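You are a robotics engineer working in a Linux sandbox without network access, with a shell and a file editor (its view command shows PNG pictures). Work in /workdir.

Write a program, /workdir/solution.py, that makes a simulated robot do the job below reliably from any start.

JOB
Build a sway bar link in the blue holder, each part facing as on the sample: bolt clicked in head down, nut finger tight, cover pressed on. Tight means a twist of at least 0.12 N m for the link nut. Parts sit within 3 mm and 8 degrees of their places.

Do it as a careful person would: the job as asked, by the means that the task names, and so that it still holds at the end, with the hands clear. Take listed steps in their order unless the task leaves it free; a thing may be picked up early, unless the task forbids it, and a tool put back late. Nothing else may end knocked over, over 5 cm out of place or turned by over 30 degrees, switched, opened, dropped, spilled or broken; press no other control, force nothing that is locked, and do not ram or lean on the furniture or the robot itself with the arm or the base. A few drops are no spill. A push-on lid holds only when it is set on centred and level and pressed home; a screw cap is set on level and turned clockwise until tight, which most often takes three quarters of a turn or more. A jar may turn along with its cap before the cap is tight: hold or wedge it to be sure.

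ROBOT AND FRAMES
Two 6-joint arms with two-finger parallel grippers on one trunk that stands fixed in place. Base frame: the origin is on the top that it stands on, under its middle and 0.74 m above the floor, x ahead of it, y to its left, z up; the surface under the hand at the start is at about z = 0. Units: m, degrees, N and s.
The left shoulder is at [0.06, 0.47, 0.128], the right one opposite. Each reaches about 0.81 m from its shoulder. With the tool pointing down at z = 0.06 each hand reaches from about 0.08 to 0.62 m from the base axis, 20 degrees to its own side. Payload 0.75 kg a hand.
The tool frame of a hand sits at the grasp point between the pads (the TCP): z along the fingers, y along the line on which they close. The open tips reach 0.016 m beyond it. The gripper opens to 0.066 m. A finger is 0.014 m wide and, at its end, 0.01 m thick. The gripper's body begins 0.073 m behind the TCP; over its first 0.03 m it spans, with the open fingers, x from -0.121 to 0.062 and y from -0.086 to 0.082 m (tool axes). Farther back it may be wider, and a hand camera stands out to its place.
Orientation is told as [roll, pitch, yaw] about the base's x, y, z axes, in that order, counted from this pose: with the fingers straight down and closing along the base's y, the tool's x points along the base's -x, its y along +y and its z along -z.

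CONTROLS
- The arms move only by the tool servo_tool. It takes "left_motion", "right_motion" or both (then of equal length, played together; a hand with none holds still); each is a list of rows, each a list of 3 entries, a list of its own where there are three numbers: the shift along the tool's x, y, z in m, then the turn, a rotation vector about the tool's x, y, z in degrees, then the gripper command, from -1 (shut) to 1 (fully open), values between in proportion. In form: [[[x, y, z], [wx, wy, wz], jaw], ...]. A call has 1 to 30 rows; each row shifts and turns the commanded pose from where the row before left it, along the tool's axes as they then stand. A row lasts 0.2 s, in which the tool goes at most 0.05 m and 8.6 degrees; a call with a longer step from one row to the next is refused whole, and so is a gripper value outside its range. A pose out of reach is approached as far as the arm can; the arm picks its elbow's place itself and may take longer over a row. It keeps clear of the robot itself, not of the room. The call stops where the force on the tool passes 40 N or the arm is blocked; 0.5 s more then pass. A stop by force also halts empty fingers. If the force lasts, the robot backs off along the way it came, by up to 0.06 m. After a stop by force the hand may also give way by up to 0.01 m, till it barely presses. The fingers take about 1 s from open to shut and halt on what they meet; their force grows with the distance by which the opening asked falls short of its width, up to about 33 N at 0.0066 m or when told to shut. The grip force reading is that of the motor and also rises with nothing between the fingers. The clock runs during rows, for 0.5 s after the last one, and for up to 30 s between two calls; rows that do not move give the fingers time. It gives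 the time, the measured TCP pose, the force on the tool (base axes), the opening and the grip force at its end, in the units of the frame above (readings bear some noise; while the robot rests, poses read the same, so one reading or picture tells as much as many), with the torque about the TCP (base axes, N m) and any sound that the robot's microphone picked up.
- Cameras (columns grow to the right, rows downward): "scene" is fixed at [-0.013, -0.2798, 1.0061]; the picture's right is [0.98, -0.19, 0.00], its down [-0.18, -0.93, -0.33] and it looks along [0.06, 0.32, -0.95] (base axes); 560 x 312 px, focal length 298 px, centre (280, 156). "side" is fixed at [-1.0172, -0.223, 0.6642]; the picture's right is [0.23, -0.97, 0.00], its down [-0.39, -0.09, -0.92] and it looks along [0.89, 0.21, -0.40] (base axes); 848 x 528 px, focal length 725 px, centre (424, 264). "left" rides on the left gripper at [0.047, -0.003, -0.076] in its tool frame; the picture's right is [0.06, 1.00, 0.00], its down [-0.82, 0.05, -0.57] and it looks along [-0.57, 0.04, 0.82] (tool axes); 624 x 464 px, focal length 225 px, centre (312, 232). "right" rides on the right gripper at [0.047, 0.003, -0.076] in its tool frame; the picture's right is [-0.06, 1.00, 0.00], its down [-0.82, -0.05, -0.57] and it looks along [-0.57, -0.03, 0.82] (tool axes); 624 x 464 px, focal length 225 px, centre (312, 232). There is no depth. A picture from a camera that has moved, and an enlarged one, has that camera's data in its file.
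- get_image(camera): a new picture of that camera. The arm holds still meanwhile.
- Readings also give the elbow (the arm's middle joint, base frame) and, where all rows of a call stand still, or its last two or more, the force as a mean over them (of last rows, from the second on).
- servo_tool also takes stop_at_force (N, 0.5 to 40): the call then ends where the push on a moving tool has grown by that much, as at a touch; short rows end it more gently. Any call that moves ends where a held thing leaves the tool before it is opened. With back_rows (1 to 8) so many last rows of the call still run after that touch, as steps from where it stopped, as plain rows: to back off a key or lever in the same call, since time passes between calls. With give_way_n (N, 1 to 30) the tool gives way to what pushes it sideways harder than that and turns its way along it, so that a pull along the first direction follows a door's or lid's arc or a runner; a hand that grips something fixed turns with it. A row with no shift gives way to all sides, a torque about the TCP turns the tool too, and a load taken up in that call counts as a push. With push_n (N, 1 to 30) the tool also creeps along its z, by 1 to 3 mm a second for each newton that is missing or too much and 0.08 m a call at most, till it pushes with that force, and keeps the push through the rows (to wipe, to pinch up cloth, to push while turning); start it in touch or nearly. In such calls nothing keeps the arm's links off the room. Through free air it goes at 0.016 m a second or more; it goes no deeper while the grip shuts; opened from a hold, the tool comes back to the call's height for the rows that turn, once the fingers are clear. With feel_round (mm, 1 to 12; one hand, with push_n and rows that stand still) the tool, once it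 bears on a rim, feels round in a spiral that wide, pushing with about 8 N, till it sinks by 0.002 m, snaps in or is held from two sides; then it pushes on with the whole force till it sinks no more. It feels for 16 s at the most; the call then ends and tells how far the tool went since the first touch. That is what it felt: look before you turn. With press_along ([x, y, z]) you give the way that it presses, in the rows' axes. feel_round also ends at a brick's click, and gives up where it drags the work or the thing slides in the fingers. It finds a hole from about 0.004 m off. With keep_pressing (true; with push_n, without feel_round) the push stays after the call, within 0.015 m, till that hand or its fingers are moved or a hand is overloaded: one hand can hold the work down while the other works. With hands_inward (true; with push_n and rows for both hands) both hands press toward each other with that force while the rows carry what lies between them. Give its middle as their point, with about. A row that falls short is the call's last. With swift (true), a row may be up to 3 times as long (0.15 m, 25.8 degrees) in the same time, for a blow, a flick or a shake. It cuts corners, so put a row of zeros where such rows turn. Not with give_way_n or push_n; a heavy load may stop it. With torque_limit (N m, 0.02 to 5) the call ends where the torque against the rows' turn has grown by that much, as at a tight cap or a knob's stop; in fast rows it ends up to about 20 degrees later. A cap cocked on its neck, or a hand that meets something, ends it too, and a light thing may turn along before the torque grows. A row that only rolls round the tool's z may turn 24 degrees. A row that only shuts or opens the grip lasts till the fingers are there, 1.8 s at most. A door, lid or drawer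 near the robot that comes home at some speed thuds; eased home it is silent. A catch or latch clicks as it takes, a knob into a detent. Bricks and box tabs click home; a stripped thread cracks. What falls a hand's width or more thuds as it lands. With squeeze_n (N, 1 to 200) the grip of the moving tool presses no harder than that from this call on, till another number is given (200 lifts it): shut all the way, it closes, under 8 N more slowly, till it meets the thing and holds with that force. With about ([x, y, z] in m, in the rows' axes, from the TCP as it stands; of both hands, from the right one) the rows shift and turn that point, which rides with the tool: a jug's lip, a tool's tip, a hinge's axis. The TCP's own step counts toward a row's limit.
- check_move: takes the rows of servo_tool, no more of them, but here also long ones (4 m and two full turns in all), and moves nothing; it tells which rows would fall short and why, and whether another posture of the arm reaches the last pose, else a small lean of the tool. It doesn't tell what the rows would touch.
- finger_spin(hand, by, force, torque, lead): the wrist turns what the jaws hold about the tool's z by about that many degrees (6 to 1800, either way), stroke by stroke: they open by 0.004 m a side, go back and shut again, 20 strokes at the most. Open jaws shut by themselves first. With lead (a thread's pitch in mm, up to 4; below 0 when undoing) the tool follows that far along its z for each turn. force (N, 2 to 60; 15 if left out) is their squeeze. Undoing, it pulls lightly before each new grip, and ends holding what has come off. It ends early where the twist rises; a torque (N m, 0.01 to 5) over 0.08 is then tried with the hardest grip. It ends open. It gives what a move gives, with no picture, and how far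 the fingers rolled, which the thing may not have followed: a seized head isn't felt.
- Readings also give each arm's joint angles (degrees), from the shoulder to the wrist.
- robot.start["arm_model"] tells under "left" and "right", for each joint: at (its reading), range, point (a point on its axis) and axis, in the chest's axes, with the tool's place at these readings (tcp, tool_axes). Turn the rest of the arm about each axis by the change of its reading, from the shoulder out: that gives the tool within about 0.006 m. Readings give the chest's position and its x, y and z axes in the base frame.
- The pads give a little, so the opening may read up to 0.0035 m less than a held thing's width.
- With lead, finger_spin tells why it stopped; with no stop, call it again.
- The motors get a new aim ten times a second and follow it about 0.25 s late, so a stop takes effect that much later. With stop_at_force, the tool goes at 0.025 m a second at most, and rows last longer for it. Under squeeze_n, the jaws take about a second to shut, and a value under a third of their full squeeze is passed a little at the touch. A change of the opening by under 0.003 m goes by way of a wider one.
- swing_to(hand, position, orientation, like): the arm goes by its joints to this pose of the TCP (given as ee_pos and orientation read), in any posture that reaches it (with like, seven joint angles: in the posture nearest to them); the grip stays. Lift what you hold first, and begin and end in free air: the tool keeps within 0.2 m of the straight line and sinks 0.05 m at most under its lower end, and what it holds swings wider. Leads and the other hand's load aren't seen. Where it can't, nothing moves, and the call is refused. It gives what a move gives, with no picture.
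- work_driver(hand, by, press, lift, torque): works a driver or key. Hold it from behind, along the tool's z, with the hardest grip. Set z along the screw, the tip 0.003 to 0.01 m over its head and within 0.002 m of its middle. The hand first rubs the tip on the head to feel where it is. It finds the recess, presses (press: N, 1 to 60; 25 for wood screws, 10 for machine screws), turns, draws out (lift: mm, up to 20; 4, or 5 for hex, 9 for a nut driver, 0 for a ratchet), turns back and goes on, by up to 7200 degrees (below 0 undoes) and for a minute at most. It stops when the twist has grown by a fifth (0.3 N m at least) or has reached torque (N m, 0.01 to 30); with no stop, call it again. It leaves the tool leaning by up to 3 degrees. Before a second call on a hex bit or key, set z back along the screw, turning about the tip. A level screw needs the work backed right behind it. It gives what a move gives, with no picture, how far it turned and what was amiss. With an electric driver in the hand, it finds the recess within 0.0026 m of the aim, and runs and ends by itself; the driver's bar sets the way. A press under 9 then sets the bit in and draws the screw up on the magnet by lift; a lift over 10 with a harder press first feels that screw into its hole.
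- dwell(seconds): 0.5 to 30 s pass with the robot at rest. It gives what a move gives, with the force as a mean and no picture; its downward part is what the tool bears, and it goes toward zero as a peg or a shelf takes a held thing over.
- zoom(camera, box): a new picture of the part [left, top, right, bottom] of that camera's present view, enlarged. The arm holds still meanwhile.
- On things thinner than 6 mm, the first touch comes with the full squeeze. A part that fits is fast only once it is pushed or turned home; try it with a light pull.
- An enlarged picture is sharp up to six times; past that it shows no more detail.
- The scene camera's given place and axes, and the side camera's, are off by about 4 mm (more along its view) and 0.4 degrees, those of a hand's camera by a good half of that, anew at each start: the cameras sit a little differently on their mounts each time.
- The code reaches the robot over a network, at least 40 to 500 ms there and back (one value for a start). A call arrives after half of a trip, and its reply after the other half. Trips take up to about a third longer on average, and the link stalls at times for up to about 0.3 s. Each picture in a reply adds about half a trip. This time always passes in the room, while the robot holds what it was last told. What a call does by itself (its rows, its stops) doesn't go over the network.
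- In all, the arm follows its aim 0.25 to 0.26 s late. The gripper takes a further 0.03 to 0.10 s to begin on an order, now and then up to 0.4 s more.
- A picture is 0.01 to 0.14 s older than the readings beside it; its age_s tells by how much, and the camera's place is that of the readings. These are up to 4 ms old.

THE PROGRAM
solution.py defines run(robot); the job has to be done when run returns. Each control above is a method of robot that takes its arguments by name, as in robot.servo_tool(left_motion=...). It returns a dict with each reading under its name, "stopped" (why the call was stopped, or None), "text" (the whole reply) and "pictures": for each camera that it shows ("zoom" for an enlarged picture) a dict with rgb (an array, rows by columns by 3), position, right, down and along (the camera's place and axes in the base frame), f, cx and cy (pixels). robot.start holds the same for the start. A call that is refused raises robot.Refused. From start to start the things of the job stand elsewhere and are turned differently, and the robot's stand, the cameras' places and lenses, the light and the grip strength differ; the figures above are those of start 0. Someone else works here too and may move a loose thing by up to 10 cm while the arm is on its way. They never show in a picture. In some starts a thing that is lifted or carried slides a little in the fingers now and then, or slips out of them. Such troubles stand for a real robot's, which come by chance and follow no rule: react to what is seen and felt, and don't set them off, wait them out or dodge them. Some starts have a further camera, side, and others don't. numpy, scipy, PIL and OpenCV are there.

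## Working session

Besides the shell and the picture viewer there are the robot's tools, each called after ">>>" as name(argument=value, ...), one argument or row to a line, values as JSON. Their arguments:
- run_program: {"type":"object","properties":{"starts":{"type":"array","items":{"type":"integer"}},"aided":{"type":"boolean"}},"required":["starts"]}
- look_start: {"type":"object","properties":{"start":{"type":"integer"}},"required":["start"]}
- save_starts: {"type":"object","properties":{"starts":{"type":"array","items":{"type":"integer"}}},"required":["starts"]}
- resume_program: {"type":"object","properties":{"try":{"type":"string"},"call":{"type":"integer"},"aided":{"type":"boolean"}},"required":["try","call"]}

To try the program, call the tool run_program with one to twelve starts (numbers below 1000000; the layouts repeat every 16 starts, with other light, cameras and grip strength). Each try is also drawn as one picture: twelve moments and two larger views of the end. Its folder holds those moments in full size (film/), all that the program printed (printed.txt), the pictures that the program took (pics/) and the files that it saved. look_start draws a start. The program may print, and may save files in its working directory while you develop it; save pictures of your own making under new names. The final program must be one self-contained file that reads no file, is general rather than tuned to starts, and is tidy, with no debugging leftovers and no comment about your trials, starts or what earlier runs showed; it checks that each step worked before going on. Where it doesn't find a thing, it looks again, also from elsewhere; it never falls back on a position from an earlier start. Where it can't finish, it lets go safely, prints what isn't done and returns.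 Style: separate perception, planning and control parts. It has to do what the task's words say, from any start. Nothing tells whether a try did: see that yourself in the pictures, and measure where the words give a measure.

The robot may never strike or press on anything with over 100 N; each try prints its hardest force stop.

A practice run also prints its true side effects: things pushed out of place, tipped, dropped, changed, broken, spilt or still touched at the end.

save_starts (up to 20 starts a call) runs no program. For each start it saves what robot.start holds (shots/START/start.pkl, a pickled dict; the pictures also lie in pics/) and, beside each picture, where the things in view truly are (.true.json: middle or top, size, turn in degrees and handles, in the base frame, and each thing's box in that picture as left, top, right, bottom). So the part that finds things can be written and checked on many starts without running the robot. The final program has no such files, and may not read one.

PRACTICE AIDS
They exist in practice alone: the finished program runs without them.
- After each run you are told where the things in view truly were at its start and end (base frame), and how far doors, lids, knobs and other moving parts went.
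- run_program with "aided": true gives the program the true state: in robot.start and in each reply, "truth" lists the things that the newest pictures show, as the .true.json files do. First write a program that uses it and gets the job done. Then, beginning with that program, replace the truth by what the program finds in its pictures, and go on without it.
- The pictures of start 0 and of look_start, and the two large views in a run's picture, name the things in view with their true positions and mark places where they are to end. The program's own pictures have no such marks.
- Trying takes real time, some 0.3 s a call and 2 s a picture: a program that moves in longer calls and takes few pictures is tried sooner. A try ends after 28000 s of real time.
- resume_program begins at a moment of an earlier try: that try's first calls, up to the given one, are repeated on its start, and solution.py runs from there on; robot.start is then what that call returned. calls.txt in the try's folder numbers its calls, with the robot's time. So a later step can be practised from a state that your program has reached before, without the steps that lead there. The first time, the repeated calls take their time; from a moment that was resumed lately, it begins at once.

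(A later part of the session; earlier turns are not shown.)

```bash
cd /workdir/runs; sed -n '/TAKE nut/,$p' 029_start46/notes.txt | cut -c1-520 | sed -E 's/ +/ /g'
```

```text
[383] TAKE nut ('nut board', 3) right cost 1.4 clearance 7 bite 2.5 axis [ 0. 0. -1.]
[385] refit nut 0.67 [ 0.66 0.33 0.08 -0.24 -0.05 -0.37] [ 2.96 -229.32 23.08]
[387] refit nut 0.66 [ 0.13 0.37 0.28 0.06 -0.07 0. ] [ 3.1 -228.96 23.36]
[387] settled 0 [ 0.48 -0.46 -0.87] 0.43 [-0.12 -0.07 -0.27]
[390] settled 2 [-0.31 -0.65 0.26] 0.81 [-0.08 -0.47 0.31]
[391] gripped 16.5 [ 0.77 0.62 -0.45]
[393] load 0.64 [-0. -0.13 0.28 -0.48 -0.29 -0. ] [ 0.88 -0.13 14.04] [ -0.35 -0.02 -57.29]
[393] OFFER right 1.0929176565584602 [83.23 23.61 61.66 -0.04 94.38 3.23]
[395] load 0.65 [ 0.02 0.01 0.01 -0.2 -0.05 -0.07] [ 0.89 -0.12 14.05] [ -0.29 -0.22 -57.29]
[396] tip 0.66 152 [ -0.6 -0.12 186.99] ray [ 0.07 0.39 -0.92]
[402] settled 5 [ 0.4 0.35 -1.42] 0.41 [ 0.09 -0.28 -0.2 ]
[403] load 0.63 [ 0.01 -0.01 0. 0.19 0.15 0.12] [ 0.9 -0.13 14.05] [ -0.44 -0.03 -57.29]
[403] settled 0 [ 0.31 0.14 -1.45] 0.29 [ 0.27 -0.07 -0.13]
[404] pic [-0.38 -0.73 5.56] [([0.12, -0.001, 0.195], 0, [0.191, 0.199], -130.0)] [([0.222, -0.174, 0.009], 0, [0.0, 0.017], 76.0)] [([0.12, 0.0, 0.104], 0, [0.022, 0.186], -89.0)]
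[405] sunk [-0.28 -0.12 -2.6 ] [ -1.6 -12.5 2.3]
[406] pic [ 0.18 0.19 -2.55] [([0.12, 0.0, 0.187], 0, [0.183, 0.191], -130.0)] [([0.222, -0.174, 0.009], 0, [0.0, 0.017], 76.0)] [([0.12, 0.0, 0.104], 0, [0.022, 0.186], -89.0)]
[407] 867.6 fingers rolled: 157.0 | strokes: 5 | stopped: the arm has no room for the strokes [ 82.99 24.71 61.14 -1.24 96.41 164.76] 0.0166 [1.3 5.4 4.2] [-0.27, 0.18, 0.04] ['stopped', 'text', 'clock', 'chest position', 'chest axes', 'fingers rolled', 'strokes', 'truth', 'pictures']
[408] pic [-0.73 -1.67 -3.02] [([0.12, 0.0, 0.186], 0, [0.182, 0.19], 70.0)] [([0.222, -0.174, 0.009], 0, [0.0, 0.017], 76.0)] [([0.12, 0.0, 0.104], 0, [0.022, 0.186], -89.0)]
[409] 903.4 stopped: the force on the tool changed by as much as was asked; the commanded pose is now the measured one | fingers rolled: 0.0 | strokes: 0 [ 82.93 27.29 47.31 -1.25 107.81 175.15] 0.0659 [ -2.5 -14.8 -11.4] [0.43, 0.03, 0.05] ['stopped', 'text', 'clock', 'chest position', 'chest axes', 'fingers rolled', 'strokes', 'truth', 'pictures']
[410] pic [ 0.26 -1.15 47.33] [([0.12, 0.0, 0.186], 0, [0.182, 0.19], 70.0)] [([0.222, -0.174, 0.009], 0, [0.0, 0.017], 76.0)] [([0.12, 0.0, 0.104], 0, [0.022, 0.186], -89.0)]
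[411] 908.7 fingers rolled: 0.0 | strokes: 0 | stopped: the jaws are shut, and hold nothing [ 82.73 27.32 46.59 -1.12 108.21 175.38] 0.0002 [ 0.4 -1.3 -1.1] [0.13, 0.06, -0.05] ['stopped', 'text', 'clock', 'chest position', 'chest axes', 'fingers rolled', 'strokes', 'truth', 'pictures']
[412] pic [ 1.45 -1.21 50.47] [([0.12, 0.0, 0.186], 0, [0.182, 0.19], 70.0)] [([0.222, -0.174, 0.009], 0, [0.0, 0.017], 76.0)] [([0.12, 0.0, 0.104], 0, [0.022, 0.186], -89.0)]
[413] 911.6 fingers rolled: 0.0 | strokes: 0 | stopped: the jaws are shut, and hold nothing [ 82.75 27.2 46.76 -1.21 108.06 175.38] 0.0002 [ 0.4 -0.6 -0.3] [0.1, 0.06, 0.0] ['stopped', 'text', 'clock', 'chest position', 'chest axes', 'fingers rolled', 'strokes', 'truth', 'pictures']
[414] pic [ 1.55 -1.3 50.66] [([0.12, 0.0, 0.186], 0, [0.182, 0.19], 70.0)] [([0.222, -0.174, 0.009], 0, [0.0, 0.017], 76.0)] [([0.12, 0.0, 0.104], 0, [0.022, 0.186], -89.0)]
[415] 914.5 fingers rolled: 0.0 | strokes: 0 | stopped: the jaws are shut, and hold nothing [ 82.75 27.21 46.72 -1.21 108.09 175.38] 0.0002 [-0.1 0.9 -1.6] [0.11, 0.08, 0.01] ['stopped', 'text', 'clock', 'chest position', 'chest axes', 'fingers rolled', 'strokes', 'truth', 'pictures']
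[416] pic [ 1.57 -1.28 50.85] [([0.12, 0.0, 0.186], 0, [0.182, 0.19], 70.0)] [([0.222, -0.174, 0.009], 0, [0.0, 0.017], 76.0)] [([0.12, 0.0, 0.104], 0, [0.022, 0.186], -89.0)]
[419] CHECKPOINT nut t=921
[421] SEATED nut 0.21 [-3.26 2.14 5.09] [-0.59 -0.89 57.29]
[423] examined cover [ 219.26 -173.12 8.54] [-0. 0.01 1. ] -> [ 220.42 -172.44 11.25] [-0. -0. 1.] [(0.79, 0), (0.42, 9), (0.42, 7), (0.22, 177), (0.2, 101)]
[423] TAKE cover None right cost 0.6 clearance 7 bite 4.0 axis [ 0.07 0.16 -0.98]
[425] refit cover 0.73 [ 0.01 0.22 0.21 -0.11 -0.02 -0. ] [ 220.42 -172.22 11.47]
[427] refit cover 0.71 [ 0.09 0.08 -0.38 -0.05 0.02 0. ] [ 220.52 -172.14 11.09]
[427] settled 0 [-1.15 -0.01 -1.72] 1.0 [-0.12 0.03 -0.02]
[430] settled 2 [ 0.43 0.49 -0.23] 0.78 [ 0.21 -0.12 -0.05]
[431] gripped 25.0 [-0.42 0.97 0.51]
[433] load 0.74 [-0.09 -0.09 0.26 -0.15 0.17 0.03] [ 1.44 -0.09 13.48] [-10.02 -0.26 -56.41]
[433] OFFER right 1.1316220861204034 [83.61 15.67 74.5 -0.91 79.79 3.69]
[435] load 0.7 [ 0.1 -0. -0.12 -0.29 1.65 0.04] [ 1.54 -0.09 13.36] [-11.64 -0.56 -56.1 ]
[436] tip 0.32 89 [ -0.82 0.59 190.8 ] ray [ 0.1 0.53 -0.84]
[439] settled 2 [ 0.33 -0.08 0.43] 0.33 [ 0.3 0.46 -0.24]
[440] load 0.73 [ 0.08 0. -0.07 -0.21 1.51 0.03] [ 1.62 -0.09 13.29] [-13.11 -0.77 -55.77]
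[440] settled 0 [ 0. -0.05 0.36] 0.01 [ 0.21 0.41 -0.19]
[441] sink 0 [-0.55 -0.27 -0.22] [-0.4 -5.7 1.4]
[442] pic [-0.28 -0.3 -0.65] [([0.12, 0.0, 0.186], 0, [0.182, 0.19], 70.0)] [([0.119, 0.001, 0.192], 0, [0.183, 0.201], 80.0)] [([0.12, 0.0, 0.104], 0, [0.022, 0.186], -89.0)]
[443] HEARD heard: snap
[443] sink 4 [ 0.01 -0.45 -1.44] [ 0.1 -6.8 6.9]
[444] pic [ 0.16 -0.56 -1.62] [([0.12, 0.0, 0.186], 0, [0.182, 0.19], 70.0)] [([0.12, 0.0, 0.191], 1, [0.182, 0.2], 80.0)] [([0.12, 0.0, 0.104], 0, [0.022, 0.186], -89.0)]
[448] SEATED cover 0.27 [-1.38 -0.56 -4.49] [ 1.53 -0.45 57.27]
[448] [([0.12, 0.0, 0.191], 0, [0.183, 0.2], 80.0)] [([0.12, 0.0, 0.186], 0, [0.182, 0.19], 70.0)]
```

```bash
cd /workdir; ls; ls src dev; wc -l src/*.py; ls runs | tail -20
```

```text
dev
pics
runs
shots
solution.py
src
start0
tmp
dev:
an1.py
ba.pkl
ba.py
cal.pkl
cal2.pkl
e1.py
e2.py
e3.py
e4.py
ed.py
finger.pkl
g1.py
g10.py
g11.py
g12.py
g13.py
g14.py
g15.py
g16.py
g17.py
g18.py
g19.py
g2.py
g20.py
g21.py
g22.py
g23.py
g24.py
g25.py
g26.py
g27.py
g3.py
g30.py
g31.py
g32.py
g33.py
g34.py
g35.py
g4.py
g40.py
g41.py
g42.py
g43.py
g5.py
g6.py
g7.py
g8.py
g9.py
kin.py
lags.py
mk.sh
mont.py
vl.py
x1.py
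x10.py
x11.py
x12.py
x2.py
x3.py
x4.py
x5.py
x6.py
x7.py
x8.py
x9.py
xlib.py
y1.py
y2.py
y3.py
z1.py
z2.py
z3.py
z4.py

src:
a1_geom.py
a2_arm.py
b_shapes.py
c_fit.py
d_models.py
e_calib.py
f_eyes.py
g_detect.py
h_space.py
i_scene.py
j_plan.py
k_hand.py
l_rig.py
m_skills.py
   109 src/a1_geom.py
    55 src/a2_arm.py
   131 src/b_shapes.py
   213 src/c_fit.py
    83 src/d_models.py
   144 src/e_calib.py
    83 src/f_eyes.py
   231 src/g_detect.py
   194 src/h_space.py
   160 src/i_scene.py
   287 src/j_plan.py
   206 src/k_hand.py
   128 src/l_rig.py
   263 src/m_skills.py
  2287 total
019_start29
020_start29
021_start29
022_start29
022_start33
022_start35
022_start38
023_start29
023_start33
023_start35
023_start38
024_start33
025_start33
026_start33
027_start33
028_start29
029_start43
029_start46
029_start49
029_start51
```

```bash
cd /workdir/src; cat a1_geom.py a2_arm.py b_shapes.py c_fit.py
```

```text
import re
from itertools import islice, product

import numpy as np
import cv2
from scipy.linalg import block_diag
from scipy.spatial.distance import cdist
from scipy.spatial.transform import Rotation

MM = 0.001
DEG = np.pi / 180
UP = np.array([0.0, 0.0, 1.0])


# ======================================================================
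# Geometry
# ======================================================================

def norm(v):
    return float(np.linalg.norm(v))


def unit(v):
    return np.asarray(v, float) / max(norm(v), 1e-12)


def flat(v):
    return np.array([v[0], v[1], 0.0])


def heading(angle):
    return np.array([np.cos(angle), np.sin(angle), 0.0])


def wrap(angle, period=2 * np.pi):
    return (angle + period / 2) % period - period / 2


def angle_between(a, b):
    return float(np.arccos(np.clip(unit(a) @ unit(b), -1, 1)))


def rot(vector):
    return cv2.Rodrigues(np.asarray(vector, float))[0]


def rotvec(matrix):
    return Rotation.from_matrix(matrix).as_rotvec()


def rot_y(a):
    c, s = np.cos(a), np.sin(a)
    return np.array([[c, 0, s], [0, 1, 0], [-s, 0, c]])


def rot_z(a):
    c, s = np.cos(a), np.sin(a)
    return np.array([[c, -s, 0], [s, c, 0], [0, 0, 1]])


def turn_onto(a, b):
    """The shortest rotation that takes direction a to direction b."""
    axis = np.cross(a, b)
    if norm(axis) < 1e-9:
        axis = np.cross(a, [1, 0, 0] if abs(unit(a)[0]) < 0.9 else [0, 1, 0])
    return rot(unit(axis) * angle_between(a, b))


class Pose:
    """A rigid transform; a * b chains two, and calling one maps points."""

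    def __init__(self, R=None, p=(0, 0, 0)):
        self.R = np.eye(3) if R is None else np.array(R, float)
        self.p = np.array(p, float)

    def __mul__(self, other):
        return Pose(self.R @ other.R, self.R @ other.p + self.p)

    def __call__(self, points):
        return np.asarray(points, float) @ self.R.T + self.p

    @property
    def inv(self):
        return Pose(self.R.T, -self.R.T @ self.p)

    @property
    def axis(self):
        return self.R[:, 2]

    @property
    def yaw(self):
        return float(np.arctan2(self.R[1, 0], self.R[0, 0]))

    def moved(self, shift):
        return Pose(self.R, self.p + shift)

    def nudged(self, step):
        return Pose(rot(step[3:]) @ self.R, self.p + step[:3])

    def minus(self, other):
        """The step with which other.nudged gives this pose."""
        return np.r_[self.p - other.p, rotvec(self.R @ other.R.T)]

    def toward(self, other, share):
        return self.nudged(share * other.minus(self))


def pose_along(axis, point):
    return Pose(turn_onto(UP, axis), point)


# ======================================================================
# Geometry: the arms' joints
# ======================================================================

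SIDES = ("left", "right")
SHOULDER = {"left": np.array([0.06, 0.47, 0.128]), "right": np.array([0.06, -0.47, 0.128])}
HAND_CAMERA = {"left": (0.047, -0.003, -0.076), "right": (0.047, 0.003, -0.076)}
UPPER_ARM, UPPER_ARM_BEND = np.hypot(0.3, 0.05955), np.arctan2(0.05955, 0.3)
FOREARM, HAND_LENGTH = 0.3, 0.1997
JOINT_LOW = np.array([-175, -104, 2, -175, -105, -175]) * DEG
JOINT_HIGH = np.array([175, 70, 178, 175, 126, 175]) * DEG
FULL_WIDTH = 0.066
DOWN = np.diag([-1.0, 1.0, -1.0])


def elbow_at(side, q):
    return SHOULDER[side] + rot_z(q[0]) @ rot_y(q[1] + UPPER_ARM_BEND)[:, 2] * UPPER_ARM


def tool_at(side, q):
    forearm = rot_z(q[0]) @ rot_y(q[1] + q[2])
    R = forearm @ rot_z(q[3]) @ rot_y(q[4]) @ rot_z(q[5])
    return Pose(R, elbow_at(side, q) + forearm[:, 2] * FOREARM + R[:, 2] * HAND_LENGTH)


def joints_for(side, pose):
    """The joint angles, elbow up and wrist bent down, that put the tool at a pose; None beyond reach."""
    wrist = pose.p - pose.axis * HAND_LENGTH - SHOULDER[side]
    waist, out = np.arctan2(wrist[1], wrist[0]), np.hypot(wrist[0], wrist[1])
    cosine = (wrist @ wrist - UPPER_ARM ** 2 - FOREARM ** 2) / (2 * UPPER_ARM * FOREARM)
    if abs(cosine) > 1:
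        return None
    bend = np.arccos(cosine)
    lean = np.arctan2(out, wrist[2]) - np.arctan2(FOREARM * np.sin(bend), UPPER_ARM + FOREARM * cosine)
    M = (rot_z(waist) @ rot_y(lean + bend)).T @ pose.R
    return np.array([waist, lean - UPPER_ARM_BEND, bend + UPPER_ARM_BEND, np.arctan2(M[1, 2], M[0, 2]),
                     np.arccos(np.clip(M[2, 2], -1, 1)), np.arctan2(M[2, 1], -M[2, 0])])


def told_pose(reply, side):
    R = Rotation.from_euler("xyz", reply[side + "_orientation"], degrees=True).as_matrix() @ DOWN
    return Pose(R, reply[side + "_ee_pos"])


def grip_axes(yaw, pitch=0.0):
    """Tool axes that point down, turned by yaw; with pitch the wrist leans to the hand camera's side."""
    return rot_z(yaw) @ rot_y(-pitch) @ DOWN


def joint_slope(side, q, point):
    """How a point of the tool moves for a turn of each joint."""
    here = tool_at(side, q)(point)
    return np.transpose([(tool_at(side, q + step)(point) - here) / 1e-6 for step in np.eye(6) * 1e-6])


# ======================================================================
# Perception: solid models of the things, and their edges as seen from an eye
# ======================================================================

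class Lathe:
    """A solid of revolution about z from a counter-clockwise (r, z) outline in mm."""

    CELL = 0.1 * MM

    def __init__(self, outline, at=(0, 0), crease=24 * DEG):
        self.outline = np.array(outline, float) * MM
        self.at = np.r_[at, 0.0] * MM
        side = np.roll(self.outline, -1, axis=0) - self.outline
        self.length = np.linalg.norm(side, axis=1)
        self.normal = np.c_[side[:, 1], -side[:, 0]] / self.length[:, None]
        self.sharp = (self.normal * np.roll(self.normal, 1, axis=0)).sum(1) < np.cos(crease)
        self.low = self.outline[:, 1].min()
        cells = np.round((self.outline - [0, self.low]) / self.CELL).astype(np.int32) + [0, 4]
        solid = np.zeros(cells.max(0)[::-1] + 5, np.uint8)
        cv2.fillPoly(solid, [cells], 1)
        self.solid = cv2.erode(solid, np.ones((3, 3))).astype(bool)

    def inside(self, points):
        q = points - self.at
        i = np.clip((q[..., 2] - self.low) / self.CELL + 4.5, 0, self.solid.shape[0] - 1).astype(int)
        j = np.minimum(np.hypot(q[..., 0], q[..., 1]) / self.CELL + 0.5, self.solid.shape[1] - 1).astype(int)
        return self.solid[i, j]

    def edges(self, eye, step):
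        eye = eye - self.at
        reach, bearing = np.hypot(eye[0], eye[1]), np.arctan2(eye[1], eye[0])
        points, tangents = [], []
        for k, (r, z) in enumerate(self.outline):
            if r > 0:
                a = bearing + np.linspace(0, 2 * np.pi, max(12, int(2 * np.pi * r / step)), endpoint=False)
                front = [nr * (reach * np.cos(a - bearing) - r) + nz * (eye[2] - z) > 0
                         for nr, nz in (self.normal[k - 1], self.normal[k])]
                a = a[(front[0] | front[1]) if self.sharp[k] else (front[0] != front[1])]
                points.append(np.c_[r * np.cos(a), r * np.sin(a), np.full(len(a), z)])
                tangents.append(np.c_[-np.sin(a), np.cos(a), 0 * a])
            nr, nz = self.normal[k]
            grazing = (nr * r + nz * (z - eye[2])) / (nr * reach) if nr * reach > 1e-9 else 2
            if abs(grazing) < 1:
                n = max(1, int(self.length[k] / step))
                side = self.outline[(k + 1) % len(self.outline)] - (r, z)
                rz = (r, z) + np.outer((np.arange(n) + 0.5) / n, side)
                for a in (bearing - np.arccos(grazing), bearing + np.arccos(grazing)):
                    points.append(np.outer(rz[:, 0], heading(a)) + np.outer(rz[:, 1], UP))
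                    tangents.append(np.tile(unit(side[0] * heading(a) + side[1] * UP), (n, 1)))
        return np.vstack(points) + self.at, np.vstack(tangents)


class Wire:
    """Straight edges that hide nothing."""

    def __init__(self, corners):
        corners = np.array(corners, float) * MM
        self.lines = list(zip(corners[:-1], corners[1:]))

    def inside(self, points):
        return np.zeros(points.shape[:-1], bool)

    def edges(self, eye, step):
        points, tangents = [], []
        for a, b in self.lines:
            n = max(1, int(norm(b - a) / step))
            points.append(a + np.outer((np.arange(n) + 0.5) / n, b - a))
            tangents.append(np.tile(unit(b - a), (n, 1)))
        return np.vstack(points), np.vstack(tangents)


class Prism(Wire):
    """A convex solid between a counter-clockwise polygon at one height and the same or another one above, in mm."""

    def __init__(self, polygon, low, high, top=None, skin=0.12 * MM):
        below = np.c_[polygon, np.full(len(polygon), low)] * MM
        above = np.c_[polygon if top is None else top, np.full(len(polygon), high)] * MM
        sides = np.cross(np.roll(below, -1, axis=0) - below, above - below)
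        self.normal = np.vstack([sides / np.linalg.norm(sides, axis=1)[:, None], -UP, UP])
        self.offset = (self.normal * np.vstack([below, below[0], above[0]])).sum(1) - skin
        self.lines = list(zip(below, above))
        for ring in (below, above):
            self.lines += list(zip(ring, np.roll(ring, -1, axis=0)))

    def inside(self, points):
        return (points @ self.normal.T < self.offset).all(-1)


class Shape:
    """Solids, less pockets, in the thing's own frame."""

    MARCH = np.r_[0.3:3:0.3, 3:30:0.7, 30:60:2.0, 60:200:6] * MM

    def __init__(self, solids, pockets=()):
        self.solids, self.pockets = list(solids), list(pockets)
        points = np.vstack([s.edges(np.array([1.0, 0.3, 1.0]), 3 * MM)[0] for s in self.solids])
        self.low, self.high = points.min(0), points.max(0)
        self.size = norm(self.high - self.low)

    def inside(self, points):
        filled = np.any([s.inside(points) for s in self.solids], axis=0)
        for pocket in self.pockets:
            filled &= ~pocket.inside(points)
        return filled

    def hides(self, points, eye, march=None):
        """Which of the points this shape hides from the eye."""
        march = self.MARCH[self.MARCH < self.size] if march is None else march
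        way = eye - points
        way /= np.linalg.norm(way, axis=1)[:, None]
        return self.inside(points[:, None] + march[:, None] * way[:, None]).any(1)

    def edges(self, eye, step):
        found = [s.edges(eye, step) for s in self.solids + self.pockets]
        points, tangents = (np.vstack(x) for x in zip(*found))
        seen = ~self.hides(points, eye)
        return points[seen], tangents[seen]


def hexagon(across_flats, at=(0, 0), turn=30 * DEG):
    return [heading(turn + k * 60 * DEG)[:2] * across_flats / np.sqrt(3) + at for k in range(6)]


def rectangle(width, length):
    return [(x * width / 2, y * length / 2) for x, y in ((1, -1), (1, 1), (-1, 1), (-1, -1))]


def post(radius, low, high, at=(0, 0)):
    return Lathe([(0, low), (radius, low), (radius, high), (0, high)], at)


# ======================================================================
# Perception: pictures, and fitting a model's edges to them
# ======================================================================

class View:
    """A picture with its lens and the pose that its camera is believed to have."""

    def __init__(self, picture, source=None):
        self.source, self.q = source, None
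        self.rgb = np.ascontiguousarray(picture["rgb"])
        self.f = float(picture["f"])
        self.centre = np.array([picture["cx"], picture["cy"]], float)
        self.size = np.array(self.rgb.shape[1::-1])
        axes = np.array([picture["right"], picture["down"], picture["along"]], float).T
        self.told = Pose(Rotation.from_matrix(axes).as_matrix(), picture["position"])
        self.pose = self.told
        self.blind = np.zeros(self.rgb.shape[:2], bool)
        self.tone = np.sqrt(self.rgb.astype(np.float32) + 6)
        self.blurred = {}

    def pixels(self, points):
        q = self.pose.inv(points)
        return self.centre + self.f * q[..., :2] / np.maximum(q[..., 2:], 1e-3)

    def ray(self, pixel):
        pixel = np.asarray(pixel, float)
        return np.concatenate([(pixel - self.centre) / self.f, np.ones_like(pixel[..., :1])], -1) @ self.pose.R.T

    def at_height(self, pixel, z):
        way = self.ray(pixel)
        return self.pose.p + way * (z - self.pose.p[2]) / way[..., 2:]

    def pixel_size(self, point):
        return max(self.pose.inv(point)[2], 0.02) / self.f

    def shows(self, points, margin=2):
        uv = self.pixels(points)
        ok = (uv > margin).all(-1) & (uv < self.size - margin).all(-1)
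        ij = np.clip(uv, 0, self.size - 1).astype(int)
        return ok & ~self.blind[ij[..., 1], ij[..., 0]]

    def sample(self, uv, blur):
        if blur not in self.blurred:
            self.blurred[blur] = cv2.GaussianBlur(self.tone, (0, 0), blur)
        uv = (uv - 0.5).astype(np.float32)
        return cv2.remap(self.blurred[blur], uv[..., 0], uv[..., 1], cv2.INTER_LINEAR,
                         borderMode=cv2.BORDER_REPLICATE)


class Fit:
    """A fitted pose in the base frame and in the camera's, the share of edges that were found, and how firm it is."""

    def __init__(self, view, pose, score=0.0, information=None, count=0):
        self.pose, self.seen, self.score, self.count = pose, view.pose.inv * pose, score, count
        self.information = np.zeros((6, 6)) if information is None else information


def best_of(fits):
    return max(fits, key=lambda fit: fit.score)


def spread(shift, tilt, spin=None, axis=UP):
    """The information matrix of a pose that is known to so many m and radians."""
    information = np.zeros((6, 6))
    information[:3, :3] = np.diag(1 / np.broadcast_to(shift, 3) ** 2)
    along = np.outer(axis, axis)
    information[3:, 3:] = (np.eye(3) - along) / tilt ** 2 + along / (spin or tilt) ** 2
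    return information


def pinned(point, pose, shift):
    """The information matrix of a pose of which one point is known to so many m."""
    slope = np.c_[np.eye(3), -np.cross(np.eye(3), point - pose.p)]
    return slope.T @ slope / shift ** 2


def visible_edges(view, shape, pose, hiders=(), spacing=5):
    """Points on the edges that the view shows of a shape, with their pixels and normals there."""
    step = spacing * view.pixel_size(pose((shape.low + shape.high) / 2))
    points, tangents = shape.edges(pose.inv(view.pose.p), min(step, shape.size / 25))
    points, tangents = pose(points), tangents @ pose.R.T
    keep = view.shows(points)
    for hider in hiders:
        keep &= ~hider(points, view.pose.p)
    points, tangents = points[keep], tangents[keep]
    uv = view.pixels(points)
    along = view.pixels(points + 1e-4 * tangents) - uv
    length = np.maximum(np.linalg.norm(along, axis=1), 1e-9)
    keep = np.diff(np.cumsum(np.minimum(1.3 * length / length.max(initial=1e-9), 1)).astype(int), prepend=0) > 0
    return points[keep], uv[keep], (np.c_[-along[:, 1], along[:, 0]] / length[:, None])[keep]


def hidden_by(shape, pose):
    """A test of which points a shape at a pose hides from an eye."""
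    def test(points, eye):
        if len(points) == 0:
            return np.zeros(0, bool)
        local, eye = pose.inv(points), pose.inv(eye)
        way = eye - local
        way /= np.linalg.norm(way, axis=1)[:, None]
        nearest = (((shape.low + shape.high) / 2 - local) * way).sum(1)
        march = nearest[:, None] + np.linspace(-0.5, 0.5, 60) * shape.size
        return (shape.inside(local[:, None] + march[..., None] * way[:, None]) & (march > 0.3 * MM)).any(1)
    return test


def edge_strength(view, uv, normals, reach, stride=1.0):
    """How strongly the picture changes across each edge point, at offsets along its normal."""
    offsets = np.arange(-reach - 1, reach + 2) * stride
    line = uv[:, None] + offsets[:, None] * normals[:, None]
    side = 1.5 * np.c_[normals[:, 1], -normals[:, 0]][:, None]
    blur = 0.7 if stride < 1.5 else 1.5
    middle, left, right = (view.sample(line + k * side, blur) for k in (0, -1, 1))
    profile = (middle + left + right) / 3
    across = np.linalg.norm(profile[:, 2:] - profile[:, :-2], axis=2) / 2
    along = np.linalg.norm(left - right, axis=2)[:, 1:-1] / 3 * stride
    return offsets[1:-1], np.maximum(across - 0.7 * along, 0)


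def find_edges(view, uv, normals, scatter):
    """For each edge point the offset of the likeliest edge along its normal, and a weight of 0 to 1."""
    stride = max(1.0, scatter / 5)
    offsets, strength = edge_strength(view, uv, normals, int(2.5 * scatter / stride) + 2, stride)
    before, here, after = strength[:, :-2], strength[:, 1:-1], strength[:, 2:]
    peak = (here >= before) & (here > after)
    clear = np.maximum(here - 0.5 * np.median(strength, axis=1)[:, None], 0)
    worth = peak * clear / (clear + EDGE_CONTRAST)
    best = (worth * np.exp(-0.5 * (offsets[1:-1] / (1.3 * scatter)) ** 2)).argmax(1)
    rows = np.arange(len(uv))
    a, b, c = before[rows, best], here[rows, best], after[rows, best]
    fine = np.clip(0.5 * (a - c) / np.minimum(a - 2 * b + c, -1e-6), -0.5, 0.5)
    return offsets[1:-1][best] + fine * stride, worth[rows, best]


EDGE_CONTRAST = 0.2


def edge_jacobian(view, points, normals, origin):
    """Pixels by which edge points move along their normals for a step of the pose about origin."""
    q = view.pose.inv(points)
    slope = np.c_[normals, -(normals * q[:, :2]).sum(1) / q[:, 2]] * view.f / q[:, 2:]
    slope = slope @ view.pose.R.T
    return np.c_[slope, np.cross(points - origin, slope)]


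def fit_edges(view, shape, pose, prior, scatters=(6, 4, 2.5, 1.5, 1.2), hiders=(), anchor=None):
    """Refine a pose until the shape's edges lie on the picture's; prior ties it to the anchor."""
    anchor = anchor or pose
    information, score, points = np.zeros((6, 6)), 0.0, []
    for scatter in scatters:
        points, uv, normals = visible_edges(view, shape, pose, hiders)
        if len(points) < 12:
            return Fit(view, pose)
        found, worth = find_edges(view, uv, normals, scatter)
        jacobian = edge_jacobian(view, points, normals, pose.p)
        drift, step = pose.minus(anchor), np.zeros(6)
        noise = max(0.35, 0.25 * scatter) ** 2 * max(1.0, len(points) / 30)
        for _ in range(6):
            miss = found - jacobian @ step
            weight = worth / (1 + (miss / (0.6 * scatter)) ** 2) ** 2
            information = jacobian.T @ (jacobian * weight[:, None]) / noise
            step = np.linalg.solve(information + prior, jacobian.T @ (weight * found) / noise - prior @ drift)
        pose = pose.nudged(step)
        score = float(np.mean(worth * np.exp(-0.5 * (found - jacobian @ step) ** 2)))
    return Fit(view, pose, score, information, len(points))


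def slide_to_edges(view, shape, pose, reach, hiders=(), keep=3):
    """The best places for a shape when it is slid across the picture by up to reach (m)."""
    points, uv, normals = visible_edges(view, shape, pose, hiders, spacing=7)
    if len(points) < 12:
        return [pose]
    middle = points.mean(0)
    scale = view.pixel_size(middle)
    shrink = float(np.clip(shape.size / scale / 130, 1, 4))
    small = cv2.resize(view.tone, None, fx=1 / shrink, fy=1 / shrink, interpolation=cv2.INTER_AREA)
    small = cv2.GaussianBlur(small, (0, 0), 0.7)
    gx, gy = (cv2.Sobel(small, cv2.CV_32F, *d) / 8 for d in ((1, 0), (0, 1)))
    span = int(reach / scale / shrink) + 1
    total = np.zeros((2 * span + 1, 2 * span + 1), np.float32)
    sector = np.round(np.arctan2(normals[:, 1], normals[:, 0]) / (np.pi / 8)).astype(int) % 8
    for k in np.unique(sector):
        c, s = np.cos(k * np.pi / 8), np.sin(k * np.pi / 8)
        across = np.linalg.norm(gx * c + gy * s, axis=2) - np.linalg.norm(gy * c - gx * s, axis=2)
        across = np.maximum(across, 0)
        layer = cv2.GaussianBlur(across / (across + 1.5 * EDGE_CONTRAST), (0, 0), 1.0)
        layer = np.pad(layer.astype(np.float32), span + 1)
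        for u, v in (uv[sector == k] / shrink).astype(int) + 1:
            total += layer[v:v + 2 * span + 1, u:u + 2 * span + 1]
    peaks = np.argwhere(total == cv2.dilate(total, np.ones((5, 5))))
    peaks = peaks[np.argsort(-total[peaks[:, 0], peaks[:, 1]])][:keep]
    return [pose.moved(view.pose.R[:, :2] @ (peak[::-1] - span) * shrink * scale) for peak in peaks]


def locate(view, shape, pose, prior, reach, hiders=(), keep=3, shakes=()):
    """Search within reach of a pose and return the best fit; shakes are steps that may free it of false edges."""
    def worth(fit):
        return fit.score * np.sqrt(fit.count)
    best = max((fit_edges(view, shape, start, prior, hiders=hiders)
                for start in slide_to_edges(view, shape, pose, reach, hiders, keep)), key=worth)
    for step in shakes:
        best = max(best, fit_edges(view, shape, best.pose.nudged(step), prior, hiders=hiders), key=worth)
    return best


def depth_shakes(view, pose, share=0.025):
    return [np.r_[sign * share * (pose.p - view.pose.p), 0, 0, 0] for sign in (1, -1)]


def turn_shakes(angle):
    return [sign * angle * np.eye(6)[k] for k in (3, 4, 5) for sign in (1, -1)]
```

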